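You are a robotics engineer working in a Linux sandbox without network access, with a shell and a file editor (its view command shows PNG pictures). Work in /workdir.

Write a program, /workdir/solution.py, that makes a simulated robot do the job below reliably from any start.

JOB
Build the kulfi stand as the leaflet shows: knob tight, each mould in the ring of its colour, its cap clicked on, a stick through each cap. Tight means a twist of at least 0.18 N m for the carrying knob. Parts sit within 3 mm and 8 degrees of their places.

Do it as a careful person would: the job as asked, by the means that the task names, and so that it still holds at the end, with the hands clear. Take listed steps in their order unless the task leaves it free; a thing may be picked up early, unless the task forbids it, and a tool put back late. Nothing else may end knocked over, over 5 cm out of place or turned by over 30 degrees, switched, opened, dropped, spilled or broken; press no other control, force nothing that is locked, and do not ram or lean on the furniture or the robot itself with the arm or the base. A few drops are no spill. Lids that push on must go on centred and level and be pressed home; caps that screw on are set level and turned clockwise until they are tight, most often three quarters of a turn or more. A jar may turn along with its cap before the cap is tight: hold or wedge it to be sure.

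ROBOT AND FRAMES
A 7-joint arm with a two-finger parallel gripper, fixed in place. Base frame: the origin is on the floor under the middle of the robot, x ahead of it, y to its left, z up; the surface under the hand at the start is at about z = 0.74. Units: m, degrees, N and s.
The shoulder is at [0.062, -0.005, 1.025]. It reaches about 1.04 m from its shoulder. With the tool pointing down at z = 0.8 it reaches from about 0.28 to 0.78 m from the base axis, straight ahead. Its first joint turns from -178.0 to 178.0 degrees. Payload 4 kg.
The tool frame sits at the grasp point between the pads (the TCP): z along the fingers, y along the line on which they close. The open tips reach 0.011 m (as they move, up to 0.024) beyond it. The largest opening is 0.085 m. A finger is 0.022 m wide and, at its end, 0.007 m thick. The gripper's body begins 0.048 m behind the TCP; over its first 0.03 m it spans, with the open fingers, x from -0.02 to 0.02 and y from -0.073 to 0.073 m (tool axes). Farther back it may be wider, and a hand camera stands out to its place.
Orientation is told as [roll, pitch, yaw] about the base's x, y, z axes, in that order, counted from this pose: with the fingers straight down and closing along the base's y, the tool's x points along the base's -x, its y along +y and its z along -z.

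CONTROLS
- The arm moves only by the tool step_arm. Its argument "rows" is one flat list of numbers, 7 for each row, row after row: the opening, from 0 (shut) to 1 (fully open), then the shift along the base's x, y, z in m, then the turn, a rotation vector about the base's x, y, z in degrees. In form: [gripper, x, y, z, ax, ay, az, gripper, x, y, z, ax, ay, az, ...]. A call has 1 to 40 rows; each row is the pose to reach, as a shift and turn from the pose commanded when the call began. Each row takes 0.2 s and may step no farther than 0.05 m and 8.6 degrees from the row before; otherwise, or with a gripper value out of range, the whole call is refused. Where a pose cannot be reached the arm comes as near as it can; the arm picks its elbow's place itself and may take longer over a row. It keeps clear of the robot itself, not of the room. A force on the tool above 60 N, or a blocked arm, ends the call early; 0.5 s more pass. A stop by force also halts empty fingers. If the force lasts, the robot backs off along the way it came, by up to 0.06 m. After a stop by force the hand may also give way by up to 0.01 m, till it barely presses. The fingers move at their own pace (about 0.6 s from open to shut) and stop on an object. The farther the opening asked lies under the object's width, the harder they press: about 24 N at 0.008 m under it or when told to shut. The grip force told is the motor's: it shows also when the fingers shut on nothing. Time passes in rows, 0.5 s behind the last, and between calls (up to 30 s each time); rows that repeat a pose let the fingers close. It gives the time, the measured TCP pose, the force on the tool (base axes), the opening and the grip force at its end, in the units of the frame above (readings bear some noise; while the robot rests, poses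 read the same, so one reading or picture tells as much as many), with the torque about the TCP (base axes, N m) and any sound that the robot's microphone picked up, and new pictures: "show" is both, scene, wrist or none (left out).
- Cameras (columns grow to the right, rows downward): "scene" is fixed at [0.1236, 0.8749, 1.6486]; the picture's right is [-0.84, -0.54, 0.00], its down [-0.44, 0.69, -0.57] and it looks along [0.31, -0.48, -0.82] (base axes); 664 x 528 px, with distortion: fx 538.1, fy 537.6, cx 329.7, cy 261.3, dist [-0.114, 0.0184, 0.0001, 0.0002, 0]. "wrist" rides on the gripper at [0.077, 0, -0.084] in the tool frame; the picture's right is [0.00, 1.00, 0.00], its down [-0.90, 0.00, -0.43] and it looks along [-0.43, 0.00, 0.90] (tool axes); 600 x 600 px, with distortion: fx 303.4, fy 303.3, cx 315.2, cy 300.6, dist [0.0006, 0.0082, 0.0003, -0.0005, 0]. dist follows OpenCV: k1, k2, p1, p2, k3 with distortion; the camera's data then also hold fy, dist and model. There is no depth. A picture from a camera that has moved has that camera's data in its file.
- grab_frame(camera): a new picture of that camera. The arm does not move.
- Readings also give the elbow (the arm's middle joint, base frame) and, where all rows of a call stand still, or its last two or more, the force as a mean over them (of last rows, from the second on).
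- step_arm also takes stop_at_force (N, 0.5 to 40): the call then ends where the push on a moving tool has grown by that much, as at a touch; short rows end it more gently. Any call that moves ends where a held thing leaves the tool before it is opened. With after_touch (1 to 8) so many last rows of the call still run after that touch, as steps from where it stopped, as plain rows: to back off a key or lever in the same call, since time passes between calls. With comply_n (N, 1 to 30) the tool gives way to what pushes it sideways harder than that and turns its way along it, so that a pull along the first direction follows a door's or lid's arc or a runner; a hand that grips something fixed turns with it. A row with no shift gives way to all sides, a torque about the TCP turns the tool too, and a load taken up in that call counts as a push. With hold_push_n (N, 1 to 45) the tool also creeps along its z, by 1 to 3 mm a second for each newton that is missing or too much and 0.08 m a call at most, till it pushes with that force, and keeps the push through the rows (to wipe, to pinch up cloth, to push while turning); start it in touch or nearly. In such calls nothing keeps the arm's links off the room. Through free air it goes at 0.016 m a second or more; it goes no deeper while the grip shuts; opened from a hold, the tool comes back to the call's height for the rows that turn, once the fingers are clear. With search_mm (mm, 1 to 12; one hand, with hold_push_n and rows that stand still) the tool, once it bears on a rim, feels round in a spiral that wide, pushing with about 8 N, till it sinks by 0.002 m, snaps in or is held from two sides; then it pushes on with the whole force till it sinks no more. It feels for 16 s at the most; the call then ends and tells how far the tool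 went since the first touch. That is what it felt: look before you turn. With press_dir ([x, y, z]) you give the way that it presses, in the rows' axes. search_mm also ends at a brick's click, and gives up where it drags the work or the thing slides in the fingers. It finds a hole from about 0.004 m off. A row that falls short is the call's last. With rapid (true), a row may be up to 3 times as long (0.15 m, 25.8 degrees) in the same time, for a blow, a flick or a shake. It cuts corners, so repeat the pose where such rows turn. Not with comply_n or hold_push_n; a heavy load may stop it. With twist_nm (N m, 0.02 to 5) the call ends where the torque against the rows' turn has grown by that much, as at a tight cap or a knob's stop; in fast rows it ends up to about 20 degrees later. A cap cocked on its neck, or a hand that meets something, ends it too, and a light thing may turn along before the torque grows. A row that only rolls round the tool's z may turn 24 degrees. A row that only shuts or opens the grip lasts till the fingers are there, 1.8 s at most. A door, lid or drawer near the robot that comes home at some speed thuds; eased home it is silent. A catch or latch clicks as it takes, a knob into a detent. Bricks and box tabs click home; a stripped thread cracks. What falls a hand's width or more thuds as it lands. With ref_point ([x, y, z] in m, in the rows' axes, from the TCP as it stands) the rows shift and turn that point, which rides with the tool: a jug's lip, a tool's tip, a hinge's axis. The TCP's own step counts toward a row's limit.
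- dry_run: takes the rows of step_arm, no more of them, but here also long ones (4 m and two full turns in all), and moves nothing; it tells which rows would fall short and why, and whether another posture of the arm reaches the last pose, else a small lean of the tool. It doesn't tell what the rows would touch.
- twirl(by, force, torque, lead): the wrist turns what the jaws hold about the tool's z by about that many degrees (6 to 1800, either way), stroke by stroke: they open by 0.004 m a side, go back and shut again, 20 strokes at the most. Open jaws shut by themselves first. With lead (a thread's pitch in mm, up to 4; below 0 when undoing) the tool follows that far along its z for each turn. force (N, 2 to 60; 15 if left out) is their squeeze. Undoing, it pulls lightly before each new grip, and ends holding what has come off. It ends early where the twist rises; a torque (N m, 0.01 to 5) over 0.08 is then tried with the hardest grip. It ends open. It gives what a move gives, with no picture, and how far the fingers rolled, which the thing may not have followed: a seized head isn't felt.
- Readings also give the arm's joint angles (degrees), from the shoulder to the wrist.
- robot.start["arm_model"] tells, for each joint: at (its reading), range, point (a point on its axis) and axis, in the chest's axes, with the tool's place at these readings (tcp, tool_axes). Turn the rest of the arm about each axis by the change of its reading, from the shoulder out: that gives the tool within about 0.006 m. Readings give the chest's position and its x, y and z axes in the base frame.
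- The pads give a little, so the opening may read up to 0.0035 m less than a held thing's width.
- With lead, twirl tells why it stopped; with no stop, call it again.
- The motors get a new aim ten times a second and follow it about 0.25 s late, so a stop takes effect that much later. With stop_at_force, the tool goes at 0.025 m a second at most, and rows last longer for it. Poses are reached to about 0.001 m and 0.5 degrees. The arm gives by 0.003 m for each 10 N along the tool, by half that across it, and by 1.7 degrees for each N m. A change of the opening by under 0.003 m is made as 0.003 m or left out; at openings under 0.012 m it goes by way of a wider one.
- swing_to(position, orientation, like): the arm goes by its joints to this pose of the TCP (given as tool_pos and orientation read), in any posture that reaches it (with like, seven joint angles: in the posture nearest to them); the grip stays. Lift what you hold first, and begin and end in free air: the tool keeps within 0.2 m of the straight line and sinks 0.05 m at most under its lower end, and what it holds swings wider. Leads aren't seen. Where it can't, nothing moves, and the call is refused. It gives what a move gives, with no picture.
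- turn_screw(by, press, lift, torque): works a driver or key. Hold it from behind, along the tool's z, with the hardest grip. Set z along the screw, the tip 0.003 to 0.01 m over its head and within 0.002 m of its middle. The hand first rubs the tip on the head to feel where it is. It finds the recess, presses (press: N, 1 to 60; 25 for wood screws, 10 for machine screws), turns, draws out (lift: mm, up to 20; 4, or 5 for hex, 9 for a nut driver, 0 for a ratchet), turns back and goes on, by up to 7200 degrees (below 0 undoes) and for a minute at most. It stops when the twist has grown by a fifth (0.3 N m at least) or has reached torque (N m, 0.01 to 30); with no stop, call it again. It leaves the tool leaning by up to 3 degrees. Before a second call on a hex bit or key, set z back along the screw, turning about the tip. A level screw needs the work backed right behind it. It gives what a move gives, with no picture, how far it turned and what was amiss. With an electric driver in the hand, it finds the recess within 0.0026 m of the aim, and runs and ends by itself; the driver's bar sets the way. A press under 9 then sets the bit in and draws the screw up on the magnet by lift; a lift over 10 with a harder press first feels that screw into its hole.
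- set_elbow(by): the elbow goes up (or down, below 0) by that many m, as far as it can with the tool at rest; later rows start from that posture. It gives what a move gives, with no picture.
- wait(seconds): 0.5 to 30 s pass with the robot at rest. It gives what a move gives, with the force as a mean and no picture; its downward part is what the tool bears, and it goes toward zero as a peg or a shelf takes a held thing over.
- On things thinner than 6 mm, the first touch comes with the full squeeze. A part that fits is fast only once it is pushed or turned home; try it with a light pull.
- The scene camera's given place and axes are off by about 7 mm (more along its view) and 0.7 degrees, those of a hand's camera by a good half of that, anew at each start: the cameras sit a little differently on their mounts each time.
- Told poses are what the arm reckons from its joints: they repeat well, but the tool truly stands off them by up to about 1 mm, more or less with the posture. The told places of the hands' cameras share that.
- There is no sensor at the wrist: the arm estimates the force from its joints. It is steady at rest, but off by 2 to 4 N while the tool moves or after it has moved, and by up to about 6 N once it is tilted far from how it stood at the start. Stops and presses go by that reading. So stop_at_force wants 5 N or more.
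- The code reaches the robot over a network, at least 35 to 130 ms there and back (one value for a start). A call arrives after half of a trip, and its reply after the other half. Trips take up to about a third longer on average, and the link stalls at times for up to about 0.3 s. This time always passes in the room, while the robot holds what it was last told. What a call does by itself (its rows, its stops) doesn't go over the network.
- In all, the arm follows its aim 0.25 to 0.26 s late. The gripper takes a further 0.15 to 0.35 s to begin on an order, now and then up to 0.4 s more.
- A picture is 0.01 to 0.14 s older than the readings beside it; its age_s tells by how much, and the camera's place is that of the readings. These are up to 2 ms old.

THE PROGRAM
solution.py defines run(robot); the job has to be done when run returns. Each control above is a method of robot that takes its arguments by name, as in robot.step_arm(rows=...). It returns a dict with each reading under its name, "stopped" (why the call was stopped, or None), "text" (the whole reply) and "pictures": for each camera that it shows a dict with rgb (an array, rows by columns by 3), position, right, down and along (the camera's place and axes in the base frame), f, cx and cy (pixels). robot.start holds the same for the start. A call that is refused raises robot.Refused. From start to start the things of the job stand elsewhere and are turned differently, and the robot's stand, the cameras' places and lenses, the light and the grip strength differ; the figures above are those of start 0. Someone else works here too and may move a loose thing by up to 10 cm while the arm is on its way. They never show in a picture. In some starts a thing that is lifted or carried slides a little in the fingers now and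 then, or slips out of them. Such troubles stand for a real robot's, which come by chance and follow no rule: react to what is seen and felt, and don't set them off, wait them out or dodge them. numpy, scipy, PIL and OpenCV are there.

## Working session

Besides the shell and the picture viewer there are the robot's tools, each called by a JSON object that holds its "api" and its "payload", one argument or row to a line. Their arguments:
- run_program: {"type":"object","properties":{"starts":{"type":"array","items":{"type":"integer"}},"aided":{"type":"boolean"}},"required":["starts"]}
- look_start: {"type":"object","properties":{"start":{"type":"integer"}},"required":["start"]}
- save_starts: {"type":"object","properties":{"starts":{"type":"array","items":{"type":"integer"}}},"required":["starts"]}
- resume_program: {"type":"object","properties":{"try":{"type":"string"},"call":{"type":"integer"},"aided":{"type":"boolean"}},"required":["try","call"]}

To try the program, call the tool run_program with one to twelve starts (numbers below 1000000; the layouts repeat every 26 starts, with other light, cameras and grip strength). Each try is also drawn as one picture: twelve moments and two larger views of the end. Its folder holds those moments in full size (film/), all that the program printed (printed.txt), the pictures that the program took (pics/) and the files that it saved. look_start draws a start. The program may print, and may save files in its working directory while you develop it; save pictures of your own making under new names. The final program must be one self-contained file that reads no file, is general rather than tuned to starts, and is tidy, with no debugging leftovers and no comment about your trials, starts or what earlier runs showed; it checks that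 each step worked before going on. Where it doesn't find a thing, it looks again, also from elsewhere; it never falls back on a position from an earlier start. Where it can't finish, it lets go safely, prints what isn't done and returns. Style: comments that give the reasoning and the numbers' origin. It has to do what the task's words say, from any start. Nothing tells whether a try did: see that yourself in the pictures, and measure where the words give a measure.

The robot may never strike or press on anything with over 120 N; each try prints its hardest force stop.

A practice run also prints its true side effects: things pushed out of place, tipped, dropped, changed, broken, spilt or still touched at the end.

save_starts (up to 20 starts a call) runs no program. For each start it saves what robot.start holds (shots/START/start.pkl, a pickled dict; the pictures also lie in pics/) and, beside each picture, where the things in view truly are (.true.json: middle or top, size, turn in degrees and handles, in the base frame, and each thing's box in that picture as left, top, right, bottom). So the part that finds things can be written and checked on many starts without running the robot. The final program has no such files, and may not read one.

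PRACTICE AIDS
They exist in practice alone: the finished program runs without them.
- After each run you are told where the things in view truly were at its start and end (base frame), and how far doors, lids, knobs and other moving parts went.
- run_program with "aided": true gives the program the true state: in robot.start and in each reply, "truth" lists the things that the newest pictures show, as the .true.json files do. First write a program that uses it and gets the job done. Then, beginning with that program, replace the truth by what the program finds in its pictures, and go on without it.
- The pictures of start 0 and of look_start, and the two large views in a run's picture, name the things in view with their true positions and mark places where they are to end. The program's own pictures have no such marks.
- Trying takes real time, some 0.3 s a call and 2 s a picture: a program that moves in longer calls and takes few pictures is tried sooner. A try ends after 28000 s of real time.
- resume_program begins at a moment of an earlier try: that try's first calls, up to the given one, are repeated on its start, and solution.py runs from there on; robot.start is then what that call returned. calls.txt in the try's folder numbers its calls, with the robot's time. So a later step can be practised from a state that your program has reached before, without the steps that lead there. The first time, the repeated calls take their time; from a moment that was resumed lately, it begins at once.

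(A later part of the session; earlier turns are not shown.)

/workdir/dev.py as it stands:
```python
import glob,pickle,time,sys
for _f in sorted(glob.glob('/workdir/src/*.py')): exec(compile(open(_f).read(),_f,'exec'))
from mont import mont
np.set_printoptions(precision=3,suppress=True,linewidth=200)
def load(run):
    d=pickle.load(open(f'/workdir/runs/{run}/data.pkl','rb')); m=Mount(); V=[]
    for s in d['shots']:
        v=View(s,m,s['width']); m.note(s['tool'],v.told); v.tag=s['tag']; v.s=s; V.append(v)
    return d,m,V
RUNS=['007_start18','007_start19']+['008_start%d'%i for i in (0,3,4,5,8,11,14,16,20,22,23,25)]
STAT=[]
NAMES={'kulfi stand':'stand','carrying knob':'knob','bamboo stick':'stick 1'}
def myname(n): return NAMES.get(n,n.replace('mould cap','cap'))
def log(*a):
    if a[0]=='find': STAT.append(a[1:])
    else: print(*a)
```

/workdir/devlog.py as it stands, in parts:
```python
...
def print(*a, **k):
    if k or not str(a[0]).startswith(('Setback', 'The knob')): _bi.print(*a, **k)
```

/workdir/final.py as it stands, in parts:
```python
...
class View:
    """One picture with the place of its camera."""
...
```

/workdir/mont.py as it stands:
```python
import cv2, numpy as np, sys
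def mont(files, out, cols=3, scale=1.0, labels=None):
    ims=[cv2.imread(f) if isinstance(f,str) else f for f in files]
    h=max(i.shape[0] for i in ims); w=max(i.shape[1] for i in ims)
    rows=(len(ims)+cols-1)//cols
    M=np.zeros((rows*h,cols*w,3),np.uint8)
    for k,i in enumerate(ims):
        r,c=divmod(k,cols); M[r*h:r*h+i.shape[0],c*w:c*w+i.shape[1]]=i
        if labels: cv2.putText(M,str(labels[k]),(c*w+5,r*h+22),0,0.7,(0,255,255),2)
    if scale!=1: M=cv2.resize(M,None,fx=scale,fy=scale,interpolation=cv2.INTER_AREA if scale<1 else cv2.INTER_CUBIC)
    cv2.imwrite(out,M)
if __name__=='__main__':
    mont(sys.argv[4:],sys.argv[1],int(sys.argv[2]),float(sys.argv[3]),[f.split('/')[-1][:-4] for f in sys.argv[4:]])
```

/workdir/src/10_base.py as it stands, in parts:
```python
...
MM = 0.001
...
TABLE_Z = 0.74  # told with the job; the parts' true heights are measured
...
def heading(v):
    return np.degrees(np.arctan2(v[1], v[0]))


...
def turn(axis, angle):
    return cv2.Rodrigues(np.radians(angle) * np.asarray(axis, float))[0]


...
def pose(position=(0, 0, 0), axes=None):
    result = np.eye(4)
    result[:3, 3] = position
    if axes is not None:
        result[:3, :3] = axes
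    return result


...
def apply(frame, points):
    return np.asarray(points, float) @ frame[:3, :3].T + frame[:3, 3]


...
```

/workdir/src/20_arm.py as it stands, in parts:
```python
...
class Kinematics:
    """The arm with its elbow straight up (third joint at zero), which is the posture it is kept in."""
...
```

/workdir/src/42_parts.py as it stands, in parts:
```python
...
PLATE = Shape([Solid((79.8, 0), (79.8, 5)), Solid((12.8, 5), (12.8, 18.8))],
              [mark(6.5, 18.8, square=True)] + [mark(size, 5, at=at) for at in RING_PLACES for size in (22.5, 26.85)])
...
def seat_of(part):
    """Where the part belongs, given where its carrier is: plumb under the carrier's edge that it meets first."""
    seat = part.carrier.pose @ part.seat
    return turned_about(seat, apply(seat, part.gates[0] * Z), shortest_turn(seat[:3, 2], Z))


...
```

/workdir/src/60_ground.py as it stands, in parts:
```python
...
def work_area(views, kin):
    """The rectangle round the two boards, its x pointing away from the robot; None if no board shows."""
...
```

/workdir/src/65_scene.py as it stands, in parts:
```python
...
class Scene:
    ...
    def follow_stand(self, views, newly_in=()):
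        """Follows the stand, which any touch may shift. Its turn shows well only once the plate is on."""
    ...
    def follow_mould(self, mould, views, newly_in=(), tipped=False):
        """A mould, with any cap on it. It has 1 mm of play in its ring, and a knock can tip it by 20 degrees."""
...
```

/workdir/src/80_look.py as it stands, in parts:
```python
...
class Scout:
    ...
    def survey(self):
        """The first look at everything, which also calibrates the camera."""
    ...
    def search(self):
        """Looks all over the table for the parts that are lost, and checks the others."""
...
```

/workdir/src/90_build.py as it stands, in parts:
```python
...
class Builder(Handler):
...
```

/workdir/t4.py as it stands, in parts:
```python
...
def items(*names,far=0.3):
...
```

```bash
cd /workdir && cat > tidy.py <<'E'
"""Offline views of a tidy run: calibrates as the survey does."""
from rv import *
import json,os
class Tidy:
    def __init__(s,name):
        s.dir=f'/workdir/runs/{name}'; st=pickle.load(open(f"/workdir/shots/{name.split('start')[1]}/start.pkl",'rb')); s.K=Kinematics(st)
        s.ns=sorted(int(os.path.basename(f).split('_')[0]) for f in glob.glob(s.dir+'/pics/*_wrist.png'))
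        class Rb: start=st
        b=Builder(Rb); s.b=b; s.m=b.mount; s.S=S=b.scene; S.by={p.name:p for p in S.parts}
        S.area=work_area([View(st['pictures']['scene'])],s.K)
        b.tour=lambda *a:[s.V(n) for n in s.ns[1:11]]; b.search=lambda:None
        b.survey()
    def V(s,n,w=0.085):
        f=s.dir+'/pics/%03d_wrist'%n
        return View(json.load(open(f+'.json'))|dict(rgb=cv2.imread(f+'.png')[...,::-1]),s.m,w)
    def build(s,xy,ang,plate_ang,upto):
        S=s.S; S.stand.pose=pose([*xy,TABLE_Z],turn(Z,ang)); S.built=[S.stand]
        for p in S.parts[1:upto]:
            p.pose=seat_of(p)
            if p.shape is PLATE: p.pose=pose(p.pose[:3,3],turn(Z,plate_ang))
            S.built.append(p)
E
cat > t90.py <<'E'
from tidy import *
T=Tidy('052_start170'); S=T.S
a=heading(np.array([.604-.553,-.403+.397]))-45
for ns in ((453,455,458,460),(496,499,501,503),(581,584,586,588),(660,664,666,668)):
    T.build((.553,-.397),-139,a,13); W=[T.V(n) for n in ns]; S.follow_stand(W); S.follow_stand(W)
    for p in S.parts[5:9]:
        S.follow_mould(p,W,tipped=True); print('  ==',ns[0],p.name,round(p.tilt,1),(p.middle-apply(p.carrier.pose@p.seat,p.shape.middle))/MM)
E
export OMP_NUM_THREADS=1 OPENBLAS_NUM_THREADS=1; python t90.py 2>&1 | grep -E "==|Error|line"
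```

```text
  == 453 blue mould 1.0 [ 0.637  0.199 -0.257]
  == 453 green mould 4.5 [0.572 0.697 2.078]
  == 453 yellow mould 0.6 [ 0.32  -0.809 -0.386]
  == 453 red mould 0.5 [-0.414  0.525 -0.694]
  == 496 blue mould 0.4 [-0.105  0.128 -0.434]
  == 496 green mould 4.4 [-0.146  0.402  1.264]
  == 496 yellow mould 0.0 [ 0.065 -0.072 -0.358]
  == 496 red mould 0.8 [ 0.49   0.274 -0.249]
  == 581 blue mould 32.7 [-4.849  7.023  0.993]
  == 581 green mould 0.0 [0. 0. 0.]
  == 581 yellow mould 0.0 [0. 0. 0.]
  == 581 red mould 0.0 [0. 0. 0.]
  == 660 blue mould 0.4 [-0.179 -0.372 -0.409]
  == 660 green mould 4.5 [0.205 0.183 1.083]
  == 660 yellow mould 0.5 [ 0.476 -0.2   -0.144]
  == 660 red mould 0.5 [-0.081  0.022 -0.265]
```

```bash
cd /workdir && P=runs/052_start170/pics; python mont.py /tmp/m.png 4 0.6 $(for n in 245 247 255 258 264 302 304 306 308 354 366 369 381 393 407 431; do echo $P/${n}_wrist.png; done); cat > t90.py <<'E'
from tidy import *
T=Tidy('052_start170'); S=T.S
a=heading(np.array([.604-.553,-.403+.397]))-45
for ns,k in (((264,),7),((284,),8),((302,304,306,308),8),((325,),9),((354,),10),((366,),10),((381,),11),((407,),12),((431,),13)):
    for p in S.parts: p.pose=None
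    T.build((.553,-.397),-139,a,k); W=[T.V(n,.04) for n in ns]; S.checked={S.stand}; S.follow_stand(W); S.follow_stand(W)
    for p in S.parts[6:7]:
        S.follow_mould(p,W,tipped=True); print('  ==',ns[0],p.name,round(p.tilt,1),(p.middle-apply(p.carrier.pose@p.seat,p.shape.middle))/MM)
E
export OMP_NUM_THREADS=1 OPENBLAS_NUM_THREADS=1; python t90.py 2>&1 | grep -E "==|Error|line"
```

```text
  == 264 green mould 5.1 [1.694 2.213 1.454]
  == 284 green mould 1.8 [1.229 0.848 3.61 ]
  == 302 green mould 1.4 [ 0.252 -0.792  2.847]
  == 325 green mould 4.7 [ 0.826 -3.504  1.061]
  == 354 green mould 2.0 [ 0.572  0.255 -0.12 ]
  == 366 green mould 1.9 [-0.21  -0.619  0.042]
  == 381 green mould 6.5 [-1.583  1.909  0.782]
  == 407 green mould 4.8 [0.186 0.406 2.244]
  == 431 green mould 4.5 [-0.244  0.593  1.478]
```

View /tmp/m.png

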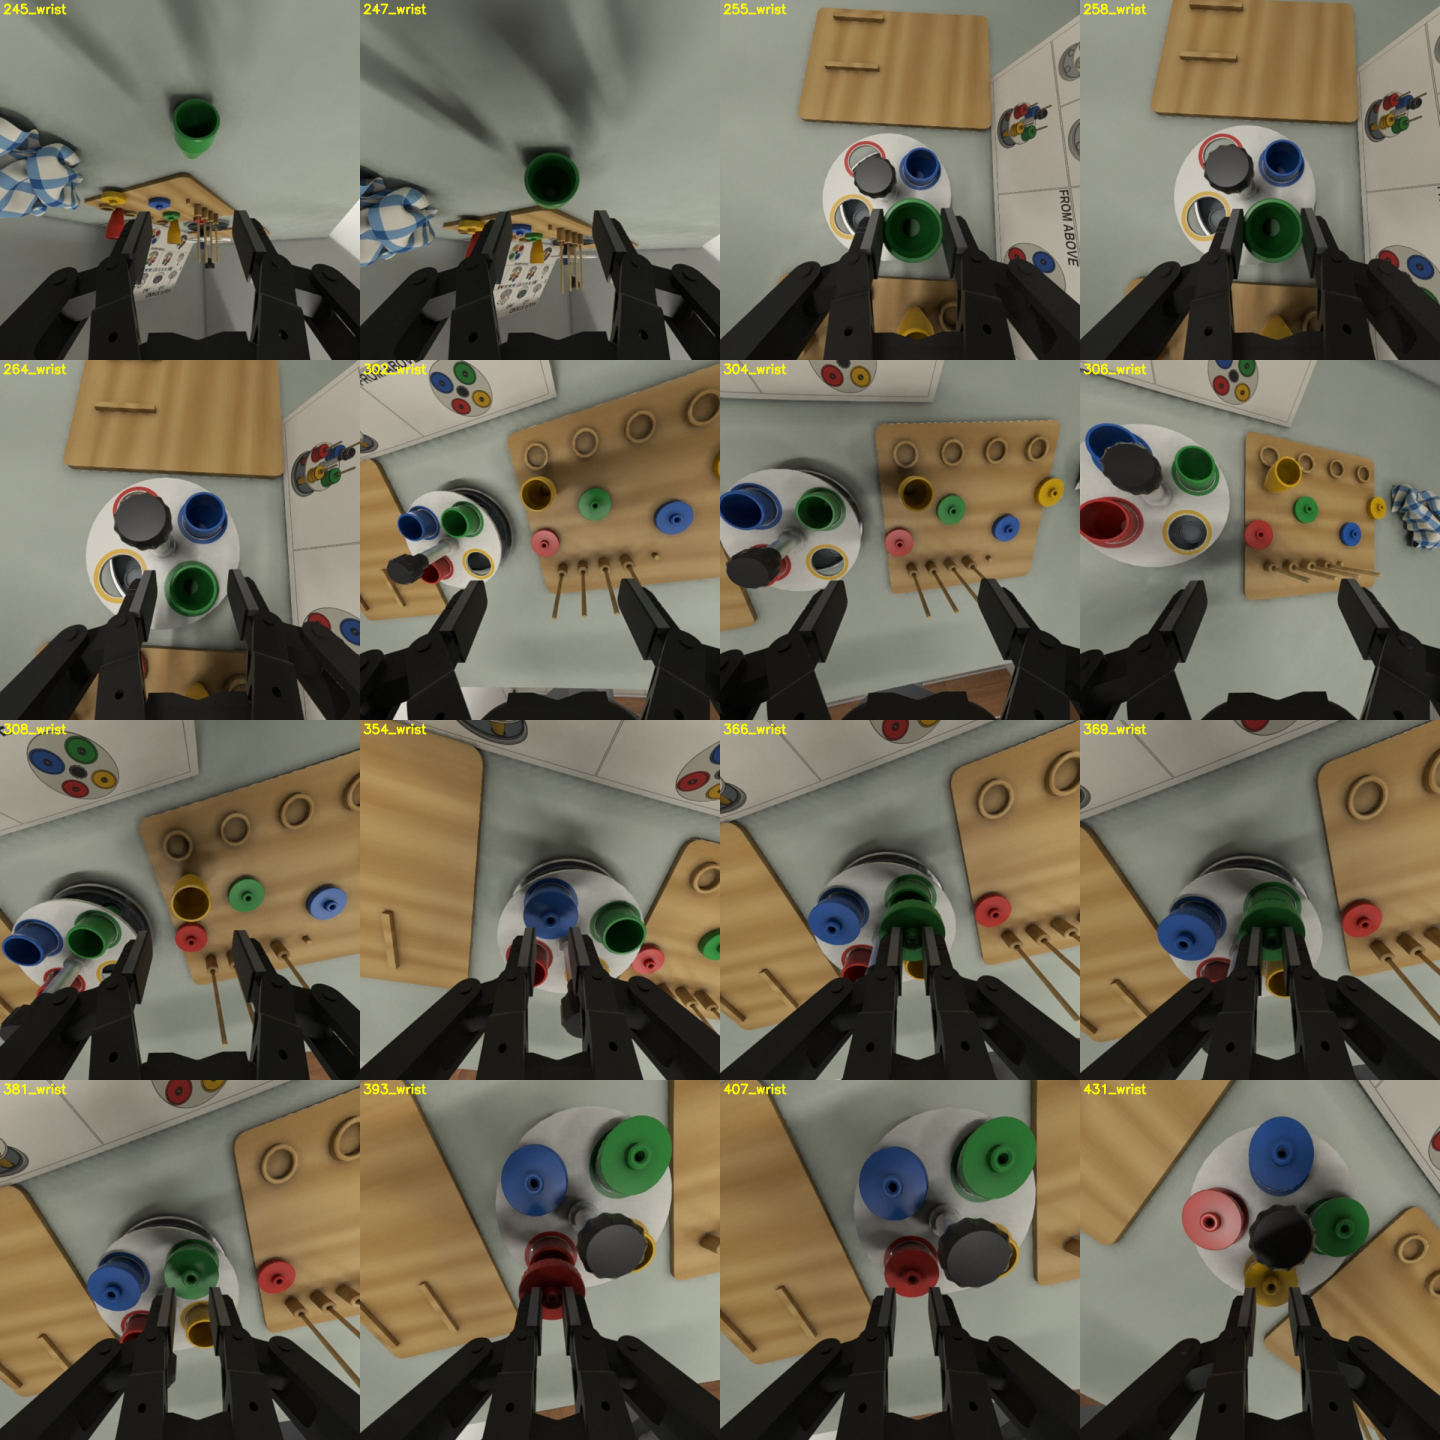

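```bash
cd /workdir && cat devlog.py | head -70; cat sb.sh; grep -n -B3 -A6 "lowered" runs/051_start97/printed.txt | sed -n 150,200p | cut -c1-200
```

```text
# ---- DEV ONLY
import pickle, time as _time, traceback as _tb
np.set_printoptions(precision=2, suppress=True, linewidth=200)
_LOG = open('log.txt', 'w'); _JL = open('joints.txt', 'w'); _SNAP = []
def _p(*a): print('%6.1f' % B.arm.reply['time'], *a, file=_LOG, flush=True)
_N = {'kulfi stand': 'stand', 'carrying knob': 'knob', 'bamboo stick': 'stick'}
def _err(part):
    T = [t for t in (_TRUTH[0] or []) if part.name.startswith(_N.get(t['name'], t['name'].replace('mould cap', 'cap')))]
    if not T: return ''
    t = min(T, key=lambda t: norm(part.middle - t['centre']))
    return 'err %s tilt %.1f/%s' % (((part.middle - t['centre']) / MM).round(1), part.tilt, t['tilt'])
_LAST = {}; _CUR = [None]; _TRUTH = [None]; _CALLS = [0]; _PICS = [0]
_call = Arm.call
def _c(self, control, **a):
    _call(self, control, **a); _CALLS[0] += 1
    if self.reply.get('pictures'):
        _TRUTH[0] = self.reply.get('truth'); _PICS[0] += 1
        for t in _TRUTH[0] or []:
            o = _LAST.get(t['name']); _LAST[t['name']] = t
            if o and o['centre'][2] > .735 and 'stick' not in t['name'] and norm(np.subtract(o['centre'], t['centre'])) > 0.004 and not (_CUR[0] or '').startswith(_N.get(t['name'], t['name'].replace('mould cap', 'cap'))):
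                _p('   TRUTH moved', t['name'], o['centre'], t['centre'], t['tilt'], 'pic', _PICS[0])
    q = np.array(self.reply['joint angles']); print('%6.1f' % self.reply['time'], _CALLS[0], q.round().astype(int), self.kin.joints(self.tool).round().astype(int), self.kin.polar(self.tool).round(2), file=_JL, flush=True)
    odd = [l for l in self.reply['text'].split('\n') if not re.match(r'(time|stops so far|mean force|joints allow|tool_pos|orientation|force|ft_torque|width|gripper_force|joint angles|elbow|chest)', l) and 'picture' not in l and '.png' not in l and l.strip()]
    odd = [l for l in odd if not re.match(r'(ran|Ran|done|Done)', l)]
    if odd: _p('   call', _CALLS[0], '|'.join(odd).replace('the force on the tool changed by as much as was asked','FORCE').split('; the commanded pose')[0][:300])
Arm.call = _c
def log(kind, *a):
    arm = B.arm
    if kind == 'exc':
        _p(_tb.format_exc())
    elif kind == 'find':
        _p('find', a[0], np.array(a[1:5]), a[5].middle.round(3) * 1000, _err(a[5]), 'pic', _PICS[0])
    elif kind == 'move':
        part, m, final = a; _CUR[0] = part.name
        _p('==', part.name, 'final' if final else 'REST', 'cost %.1f' % m.cost, '' if m is NO_MOVE else 'slant %.0f w %.0f/%.0f tcp %s' % (angle_between(m.tool[:3, 2], -Z) * np.sign(m.tool[2, 0]), m.width / MM, m.opening / MM, (m.tool[:3, 3] / MM).round()), 'call', _CALLS[0])
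    elif a and isinstance(a[0], Fit):
        f = a[0]; _p('  ', kind, 'pic', _PICS[0], f.change.round(1), 'sup %.2f/%.2f seen %.1f' % (f.support, getattr(f, 'other', f).support, f.seen), _err(f.part), *a[1:])
        v = B.view; _SNAP.append((kind, _PICS[0], f.part.name, f.pose))
    elif kind == 'confirm':
        if a[1] + 0.5 * a[2] < 0.8: _p('   confirm', a[0].name, np.array(a[1:]), 'pic', _PICS[0], _err(a[0]))
    elif kind == 'at grasp':
        _p('   at grasp', ((arm.tool - a[1])[:3, 3] / MM), 'F', arm.force)
    elif kind == 'closed':
        _p('   closed %.1f' % (arm.width / MM), arm.reply['gripper_force'], 'F', arm.force)
    elif kind == 'placed':
        p = a[0]; _p('   placed', ((inverse(p.carrier.pose @ p.seat) @ p.pose)[:3, 3] / MM).round(1), _err(p), *a[1:])
    elif kind == 'text':
        _p('   z %.1f' % ((arm.tool[2, 3] - TABLE_Z) / MM), 'F', arm.force, 'T', arm.torque, 'w %.1f' % (arm.width / MM), *a)
    else:
        _p('  ', kind, *[round(x, 2) if isinstance(x, float) else x for x in a], 'F', arm.force)
_VIEWS = []
_look = Scout.look
def _l(self):
    v = _look(self); P = self.arm.reply['pictures']['wrist']
    _VIEWS.append({k: x for k, x in P.items() if k != 'rgb'} | dict(n=_PICS[0], call=_CALLS[0], width=v.width, truth=_TRUTH[0], poses=[p.pose for p in self.scene.parts], built=[p.name for p in self.scene.built], held=self.held and (self.held.name, self.held.pose), holders=[h.pose for h in self.scene.holders]))
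    return v
Scout.look = _l
_run = run
def run(robot):
    t0 = _time.process_time()
    try: _run(robot)
    except Exception as e:
        _p(_tb.format_exc()); print('EXC', repr(e)[:200])
    finally:
        g = B.scene.ground
        pickle.dump(dict(views=_VIEWS, snaps=_SNAP, mount=B.mount.__dict__, area=B.scene.area and B.scene.area.__dict__ | dict(barred=0), ground=g and g.__dict__ | dict(region=g.region.__dict__ | dict(barred=0)), start={k: v for k, v in robot.start.items() if k != 'pictures'}), open('dev.pkl', 'wb'))
        _p('END calls', _CALLS[0], 'pics', _PICS[0], 'cpu %.0f' % (_time.process_time() - t0))
_init = Scout.__init__
#!/bin/bash
# sb.sh RUN_start : setbacks and moves, condensed
grep -E "==|DROP|SETBACK|aim off|Error|stand carried" runs/$1/log.txt | sed -E 's/ +/ /g; s/ F \[[^]]*\]//; s/ T \[[^]]*\]//; s/stick for the ([a-z]+) cap/st \1/g; s/there was no way to grip the.*/noway/; s/ w [0-9]+\/[0-9]+ tcp \[[^]]*\]//; s/^ ?[0-9.]+ //; s/SETBACK/!/; s/ cost//; s/slant /s/; s/call /c/; s/z [0-9.]+ w [0-9.]+ //' | uniq -c | sed -E 's/^ +1 //; s/^ +//' | grep -A${3:-12} -m${2:-99} DROP | tr '\n' ';' | sed 's/== //g' | cut -c1-${4:-900}; echo
```

```bash
cd /workdir && cat > t91.py <<'E'
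import glob,re,numpy as np
rows=[]
for f in sorted(glob.glob('runs/0[3-5]*/log.txt')):
    cur=None; L=open(f).read().split('\n')
    for i,l in enumerate(L):
        if '==' in l: cur=l; 
        if cur and 'mould' in cur and 'lowered -5' in l:
            h=float(re.findall(r'\[([^]]*)\]',l)[0].split()[2])
            nxt=[x for x in L[i+1:i+8] if 'placed' in x or 'lowered' in x or 'searched' in x][:1]
            rows.append((h,f[5:-8],re.sub(' +',' ',cur)[8:60],re.sub(' +',' ',nxt[0])[:130] if nxt else ''))
h=np.array([r[0] for r in rows]); print(len(h),np.percentile(h,[0,1,5,25,50,75,95,99,100]))
for r in sorted(rows)[-22:]: print(r)
E
python t91.py
```

```text
128 [-0.89   -0.8311 -0.5525 -0.105   0.395   0.87    1.795   3.8845  4.07  ]
(1.07, '034_start71', '= red mould final cost 1.0 slant 0 w 41/55 tcp [ 0. ', ' 449.3 placed pic 47 [ 0.6 -0. -0.1 -0.2 -0.8 0. ] sup 0.75/0.75 seen 0.6 err [ 0.1 0.2 -0.1] tilt 0.8/0 0.6')
(1.09, '043_start93', '= red mould final cost 3.8 slant -23 w 41/55 tcp [ 3', ' 984.8 placed pic 89 [ 0. 0.9 -0.1 1.5 0.3 0. ] sup 0.68/0.67 seen 0.7 err [-0. 0.5 -0.1] tilt 1.6/1 0.9')
(1.11, '043_start92', '= blue mould final cost 1.7 slant 8 w 41/55 tcp [-0.', ' 510.5 placed pic 35 [ 0.1 0.5 -0. 0.9 0.2 0. ] sup 0.73/0.74 seen 0.6 err [-0.6 -0.2 -0. ] tilt 0.9/0 0.5')
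(1.11, '051_start102', '= red mould final cost 1.2 slant 4 w 41/55 tcp [-1. ', '1033.9 placed pic 69 [-0.4 -0.5 0. -0.3 0.2 0. ] sup 0.77/0.79 seen 0.5 err [-1.5 -1.1 0. ] tilt 0.4/0 0.7')
(1.14, '043_start93', '= green mould final cost 3.3 slant -60 w 41/55 tcp [', ' 869.0 placed pic 78 [-0.1 -0.4 0.1 -0.6 -0.3 0. ] sup 0.80/0.81 seen 0.8 err [-0.6 0.4 0.1] tilt 0.7/0 0.4')
(1.18, '034_start83', '= red mould final cost 2.0 slant 23 w 41/55 tcp [-3.', '1329.6 placed pic 101 [-0.4 0.1 0.2 -0.2 -0.1 0. ] sup 0.80/0.85 seen 0.9 err [ 0.4 -0.2 0.2] tilt 0.2/1 0.4')
(1.19, '043_start91', '= yellow mould final cost 1.2 slant 4 w 41/55 tcp [-', ' 741.7 placed pic 56 [-0.3 -0.1 0.1 0. -0.7 0. ] sup 0.72/0.78 seen 0.5 err [ 0.9 -0.9 0.1] tilt 0.7/0 0.4')
(1.21, '051_start103', '= blue mould final cost 3.6 slant 60 w 41/55 tcp [-1', ' 777.5 placed pic 50 [0. 0.1 0.1 0.3 0.2 0. ] sup 0.77/0.79 seen 0.8 err [-0.6 0.9 0.1] tilt 0.4/0 0.1')
(1.28, '034_start67', '= blue mould final cost 1.6 slant 12 w 41/55 tcp [-1', ' 811.6 placed pic 85 [-0.1 -0.1 0.2 -0. -0.2 0. ] sup 0.82/0.84 seen 0.8 err [-0.1 0.4 0.2] tilt 0.2/0 0.2')
(1.28, '036_start72', '= yellow mould final cost 3.5 slant 23 w 41/55 tcp [', ' 917.6 placed pic 79 [-0.7 0.2 0.2 0.2 0.5 0. ] sup 0.86/0.84 seen 0.9 err [0. 0.6 0.2] tilt 0.6/1 0.8')
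(1.28, '036_start73', '= green mould final cost 2.6 slant 30 w 41/55 tcp [-', ' 847.6 placed pic 52 [-0. -0.2 0.1 0. -0.4 0. ] sup 0.77/0.80 seen 1.0 err [-0.3 0.7 0.1] tilt 0.4/1 0.2')
(1.31, '036_start79', '= yellow mould final cost 1.0 slant 0 w 41/55 tcp [ ', '1030.1 placed pic 115 [ 0.5 -1.6 2.5 -1.1 7.2 0. ] sup 0.81/0.43 seen 0.9 err [ 1. -1. 0.5] tilt 7.3/9 3.0')
(1.36, '034_start68', '= green mould final cost 1.5 slant 8 w 41/55 tcp [-0', ' 809.4 placed pic 49 [-0.1 0.9 0.1 0.6 -0.3 0. ] sup 0.78/0.78 seen 0.6 err [0.8 0.3 0.1] tilt 0.6/0 0.9')
(1.45, '034_start86', '= yellow mould final cost 1.0 slant 0 w 41/55 tcp [ ', ' 834.2 placed pic 62 [-0.3 0.2 -0. 1.1 -0.5 0. ] sup 0.78/0.80 seen 0.4 err [ 0.7 1.1 -0. ] tilt 1.2/0 0.4')
(1.73, '051_start89', '= blue mould final cost 2.2 slant 12 w 41/55 tcp [-1', ' 639.6 placed pic 35 [ 0.3 0.6 -0.2 0.9 -0.4 0. ] sup 0.81/0.79 seen 0.8 err [ 1. 0.2 -0.2] tilt 1.0/0 0.7')
(1.83, '034_start67', '= red mould final cost 1.2 slant 4 w 41/55 tcp [-1. ', ' 898.2 placed pic 95 [-0.3 -0. 0. -0.3 -0.2 0. ] sup 0.77/0.78 seen 0.6 err [0.9 0.2 0. ] tilt 0.4/0 0.3')
(2.33, '043_start89', '= green mould final cost 4.7 slant 68 w 41/55 tcp [-', '1604.1 placed pic 194 [ 0.3 -0.2 0.2 -0.2 -0.4 0. ] sup 0.79/0.80 seen 0.6 err [ 1. -1.3 0.2] tilt 0.4/0 0.4')
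(2.71, '036_start79', '= blue mould final cost 1.0 slant 0 w 41/55 tcp [ 0.', ' 844.8 placed pic 95 [ 0.2 0.4 -0. 0.6 -0.2 0. ] sup 0.81/0.81 seen 0.6 err [ 0.7 0.2 -0. ] tilt 0.6/1 0.5')
(3.32, '051_start100', '= yellow mould final cost 1.2 slant 4 w 41/55 tcp [-', ' 983.5 placed pic 83 [-0.4 -0.2 0.2 0.5 0.1 0. ] sup 0.77/0.84 seen 0.5 err [0.1 0. 0.2] tilt 0.6/0 0.5')
(3.41, '034_start83', '= yellow mould final cost 4.2 slant 30 w 41/47 tcp [', '1225.8 placed pic 89 [ 1.3 -1.2 3.8 0.1 2.5 0. ] sup 0.82/0.50 seen 1.0 err [ 0.2 -1.4 1.8] tilt 2.5/5 4.2')
(4.06, '051_start99', '= yellow mould final cost 3.0 slant 30 w 41/55 tcp [', ' 971.8 placed pic 70 [0.9 0. 2.6 2.4 3.7 0. ] sup 0.85/0.57 seen 1.0 err [ 1. -0.2 0.6] tilt 4.5/6 2.7')
(4.07, '051_start101', '= green mould final cost 2.6 slant 30 w 41/55 tcp [-', '1231.6 placed pic 102 [-0.5 0.4 3. -3.5 -0.7 0. ] sup 0.83/0.57 seen 1.0 err [-1. 0.7 1. ] tilt 3.6/6 3.1')
```

```bash
cd /workdir && cat > t92.py <<'E'
import glob,re,numpy as np
rows={'mould':[],'cap':[],'capcarrier':[],'precap':[],'final':[],'stickcarrier':[]}
for f in sorted(glob.glob('runs/02[2-9]*/log.txt')+glob.glob('runs/0[3-5]*/log.txt')):
    cur=''; L=open(f).read().split('\n'); pressed=False
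    for i,l in enumerate(L):
        if '==' in l or 'final look' in l: cur=l; pressed=False
        if 'pressed' in l: pressed=True
        m=re.search(r'(placed|carrier) pic (\d+) \[([^]]*)\] sup (\S+)/\S+ seen (\S+)(.*)',l)
        if not m: continue
        ch=np.array(m[3].split(),float); t=re.search(r'tilt (\S+)/(\S+)',l); tilt=float(t[1]) if t else np.hypot(*ch[3:5])
        k='final' if 'final look' in cur and m[1]=='carrier' else None if 'final look' in cur else ('stickcarrier' if m[1]=='carrier' else None) if 'stick' in cur else 'mould' if 'mould' in cur else None if ' cap' not in cur else 'cap' if m[1]=='placed' else 'capcarrier' if pressed else 'precap'
        if k: rows[k].append((round(tilt,1),t and t[2],f[5:-8],m[2],m[4],m[5],ch[:3].tolist()))
for k,r in rows.items():
    h=np.array([x[0] for x in r]); print(k,len(h),np.percentile(h,[50,75,90,95,99]).round(1))
    for x in sorted(r,key=lambda x:x[0])[-14:]: print('   ',x)
E
python t92.py
```

```text
mould 240 [0.7 1.  1.3 1.6 3.3]
    (1.6, '0', '036_start74', '64', '0.79', '0.4', [-0.2, 0.3, -0.1])
    (1.6, '1', '043_start93', '89', '0.68', '0.7', [0.0, 0.9, -0.1])
    (1.6, '0', '043_start95', '67', '0.78', '0.6', [-0.4, 1.0, 0.1])
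    (np.float64(1.7), None, '028_start126', '40', '0.78', '0.9', [-0.6, -0.1, -0.0])
    (1.9, '0', '024_start52', '40', '0.77', '0.8', [0.8, 0.8, -0.2])
    (1.9, '0', '024_start59', '40', '0.76', '0.9', [-0.6, -0.1, 0.1])
    (1.9, '0', '051_start102', '50', '0.80', '0.8', [0.6, 0.3, 0.0])
    (2.1, '0', '034_start67', '90', '0.79', '0.8', [-0.9, -0.3, 0.0])
    (np.float64(2.4), None, '028_start118', '51', '0.75', '0.9', [0.8, 0.5, -0.1])
    (2.5, '5', '034_start83', '89', '0.82', '1.0', [1.3, -1.2, 3.8])
    (2.9, '1', '042_start73', '8', '0.81', '1.0', [-1.6, 0.7, 3.0])
    (3.6, '6', '051_start101', '102', '0.83', '1.0', [-0.5, 0.4, 3.0])
    (4.5, '6', '051_start99', '70', '0.85', '1.0', [0.9, 0.0, 2.6])
    (7.3, '9', '036_start79', '115', '0.81', '0.9', [0.5, -1.6, 2.5])
cap 253 [0.3 0.5 0.7 2.3 5.6]
    (1.9, '0', '034_start68', '93', '0.75', '0.8', [0.0, -0.0, -0.1])
    (2.8, '3', '036_start76', '172', '0.68', '0.9', [4.4, -0.4, 4.8])
    (3.2, '3', '036_start76', '310', '0.92', '1.8', [0.1, -0.3, 0.6])
    (3.5, '4', '036_start76', '322', '0.86', '1.7', [-0.2, -0.0, 0.3])
    (4.0, '4', '036_start76', '316', '0.89', '1.7', [0.6, -0.3, 0.8])
    (4.0, '4', '036_start76', '316', '0.88', '1.7', [0.2, -0.8, 0.6])
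    (4.1, '4', '036_start76', '298', '0.89', '1.7', [0.5, -0.7, 0.1])
    (4.1, '4', '036_start76', '304', '0.89', '1.7', [0.4, -0.6, 0.1])
    (4.1, '4', '036_start76', '310', '0.89', '1.7', [0.2, -0.7, 0.5])
    (4.3, '4', '036_start76', '322', '0.90', '1.7', [0.4, -0.7, 0.5])
    (4.8, '5', '036_start76', '322', '0.90', '1.7', [0.1, -0.4, 0.5])
    (6.5, '10', '036_start76', '175', '0.54', '0.9', [5.5, -1.0, 3.6])
    (10.7, '11', '036_start76', '304', '0.90', '1.7', [0.2, 1.1, 0.2])
    (12.1, '12', '036_start76', '178', '0.79', '0.9', [0.1, 0.0, 0.1])
capcarrier 240 [0.3 0.4 0.6 0.8 1.3]
    (0.7, '0', '051_start98', '77', '0.72', '0.9', [0.3, -0.8, -0.1])
    (0.8, '0', '024_start62', '88', '0.62', '0.7', [1.4, 0.6, -0.1])
    (0.8, '0', '034_start71', '72', '0.64', '0.9', [1.3, 0.7, -0.1])
    (0.8, '0', '036_start72', '112', '0.71', '0.8', [-0.1, -0.8, -0.1])
    (0.8, '0', '041_start76', '12', '0.76', '0.9', [0.8, -0.6, -0.1])
    (np.float64(0.9), None, '028_start116', '63', '0.67', '0.9', [1.1, 0.1, -0.1])
    (np.float64(0.9), None, '028_start118', '76', '0.56', '0.7', [0.8, 0.0, -0.1])
    (0.9, '0', '034_start66', '76', '0.64', '0.7', [1.2, -0.6, -0.1])
    (0.9, '0', '040_start72', '5', '0.70', '0.9', [0.9, -0.3, -0.1])
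    (np.float64(1.0), None, '029_start130', '55', '0.69', '0.9', [0.5, -0.3, -0.0])
    (1.1, '0', '051_start102', '79', '0.72', '0.8', [-0.0, -0.4, -0.1])
    (1.5, '0', '034_start68', '93', '0.75', '0.8', [2.0, -0.5, -0.3])
    (1.5, '0', '051_start99', '81', '0.69', '0.9', [0.5, -0.3, -0.1])
    (12.0, '12', '036_start76', '178', '0.79', '0.9', [2.1, 0.5, 0.3])
precap 510 [ 0.8  1.2  1.8  2.5 13.3]
    (4.0, '4', '036_start76', '316', '0.47', '5.9', [0.3, -0.3, -0.1])
    (4.4, '6', '051_start99', '107', '0.63', '0.2', [0.5, -0.3, -0.0])
    (4.5, '6', '051_start99', '106', '0.63', '0.2', [0.4, -0.3, -0.0])
    (4.6, '0', '051_start102', '78', '0.75', '0.8', [0.1, 0.1, 0.0])
    (5.2, '5', '036_start76', '322', '0.48', '5.7', [-0.2, 0.2, -0.1])
    (10.2, '12', '036_start76', '304', '0.18', '0.8', [0.1, 1.0, 0.1])
    (10.6, '12', '036_start76', '298', '0.18', '0.5', [0.3, 0.9, 0.0])
    (10.7, '12', '036_start76', '310', '0.12', '0.8', [-0.2, 0.5, 0.0])
    (13.6, '10', '036_start76', '304', '0.47', '6.0', [-0.4, 0.8, 0.2])
    (14.3, '10', '036_start76', '298', '0.48', '5.6', [-2.6, -0.7, -0.3])
    (14.7, '17', '036_start76', '316', '0.19', '0.4', [0.2, -0.7, 0.0])
    (24.9, '17', '036_start76', '298', '0.33', '1.7', [1.4, -0.7, 1.1])
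    (27.2, '17', '036_start76', '310', '0.32', '1.2', [1.5, 2.2, -0.0])
    (29.7, '17', '036_start76', '304', '0.34', '1.2', [0.8, 2.1, 0.1])
final 229 [ 0.6  0.9  1.3  1.5 11.4]
    (1.4, '0', '043_start91', '112', '0.43', '4.4', [-0.2, -0.6, -0.1])
    (1.5, '0', '034_start83', '160', '0.41', '4.7', [-0.2, 0.4, -0.1])
    (1.5, '0', '043_start92', '151', '0.45', '5.3', [-0.2, 0.3, -0.6])
    (np.float64(2.0), None, '029_start133', '107', '0.42', '5.2', [-0.8, 1.2, 0.0])
    (np.float64(2.0), None, '029_start134', '96', '0.45', '5.3', [-0.9, 0.3, -0.1])
    (2.0, '0', '036_start74', '133', '0.41', '5.1', [0.3, 1.7, -0.7])
    (2.5, '0', '036_start79', '193', '0.34', '5.8', [-0.7, 0.7, -0.4])
    (3.1, '0', '024_start58', '159', '0.48', '5.3', [-0.1, 0.3, -0.2])
    (3.3, '0', '036_start72', '202', '0.49', '2.5', [-0.5, 0.1, -0.2])
    (6.5, '8', '036_start76', '268', '0.47', '5.8', [1.6, 2.4, 0.4])
    (10.6, '11', '036_start76', '268', '0.48', '6.6', [0.3, 1.1, 0.7])
    (11.7, '12', '036_start76', '268', '0.48', '5.7', [2.8, 2.8, 0.6])
    (np.float64(13.2), None, '028_start109', '146', '0.41', '5.0', [-0.5, -1.2, -0.4])
    (14.8, '15', '036_start76', '268', '0.49', '5.7', [1.4, 2.7, -0.1])
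stickcarrier 365 [0.5 0.7 1.3 1.6 3.3]
    (1.7, '0', '024_start65', '312', '0.59', '2.4', [0.4, -0.3, -0.0])
    (1.9, '22', '024_start52', '205', '0.43', '2.5', [-0.0, -0.0, -0.0])
    (1.9, '0', '036_start78', '95', '0.69', '1.0', [0.3, -0.2, 0.1])
    (2.0, '0', '024_start52', '138', '0.39', '0.2', [-0.4, -0.9, -0.0])
    (2.1, '0', '024_start53', '105', '0.64', '2.1', [0.2, 0.3, -0.1])
    (2.2, '0', '024_start58', '122', '0.53', '2.5', [0.1, -0.2, 0.0])
    (np.float64(2.3), None, '029_start133', '90', '0.70', '1.0', [0.1, -0.6, -0.0])
    (2.5, '0', '036_start79', '153', '0.54', '1.2', [0.1, 0.1, 0.0])
    (3.1, '0', '027_start52', '22', '0.74', '0.9', [0.4, -0.9, -0.2])
    (np.float64(3.3), None, '029_start134', '87', '0.70', '0.9', [1.0, -0.2, -0.1])
    (3.4, '0', '027_start52', '23', '0.75', '1.7', [-0.0, -0.2, -0.1])
    (4.0, '0', '024_start58', '126', '0.76', '0.8', [0.3, -0.7, -0.2])
    (4.3, '0', '024_start58', '127', '0.75', '1.7', [0.1, -0.0, -0.0])
    (4.9, '21', '024_start52', '189', '0.28', '0.5', [2.1, -1.8, 0.0])
```

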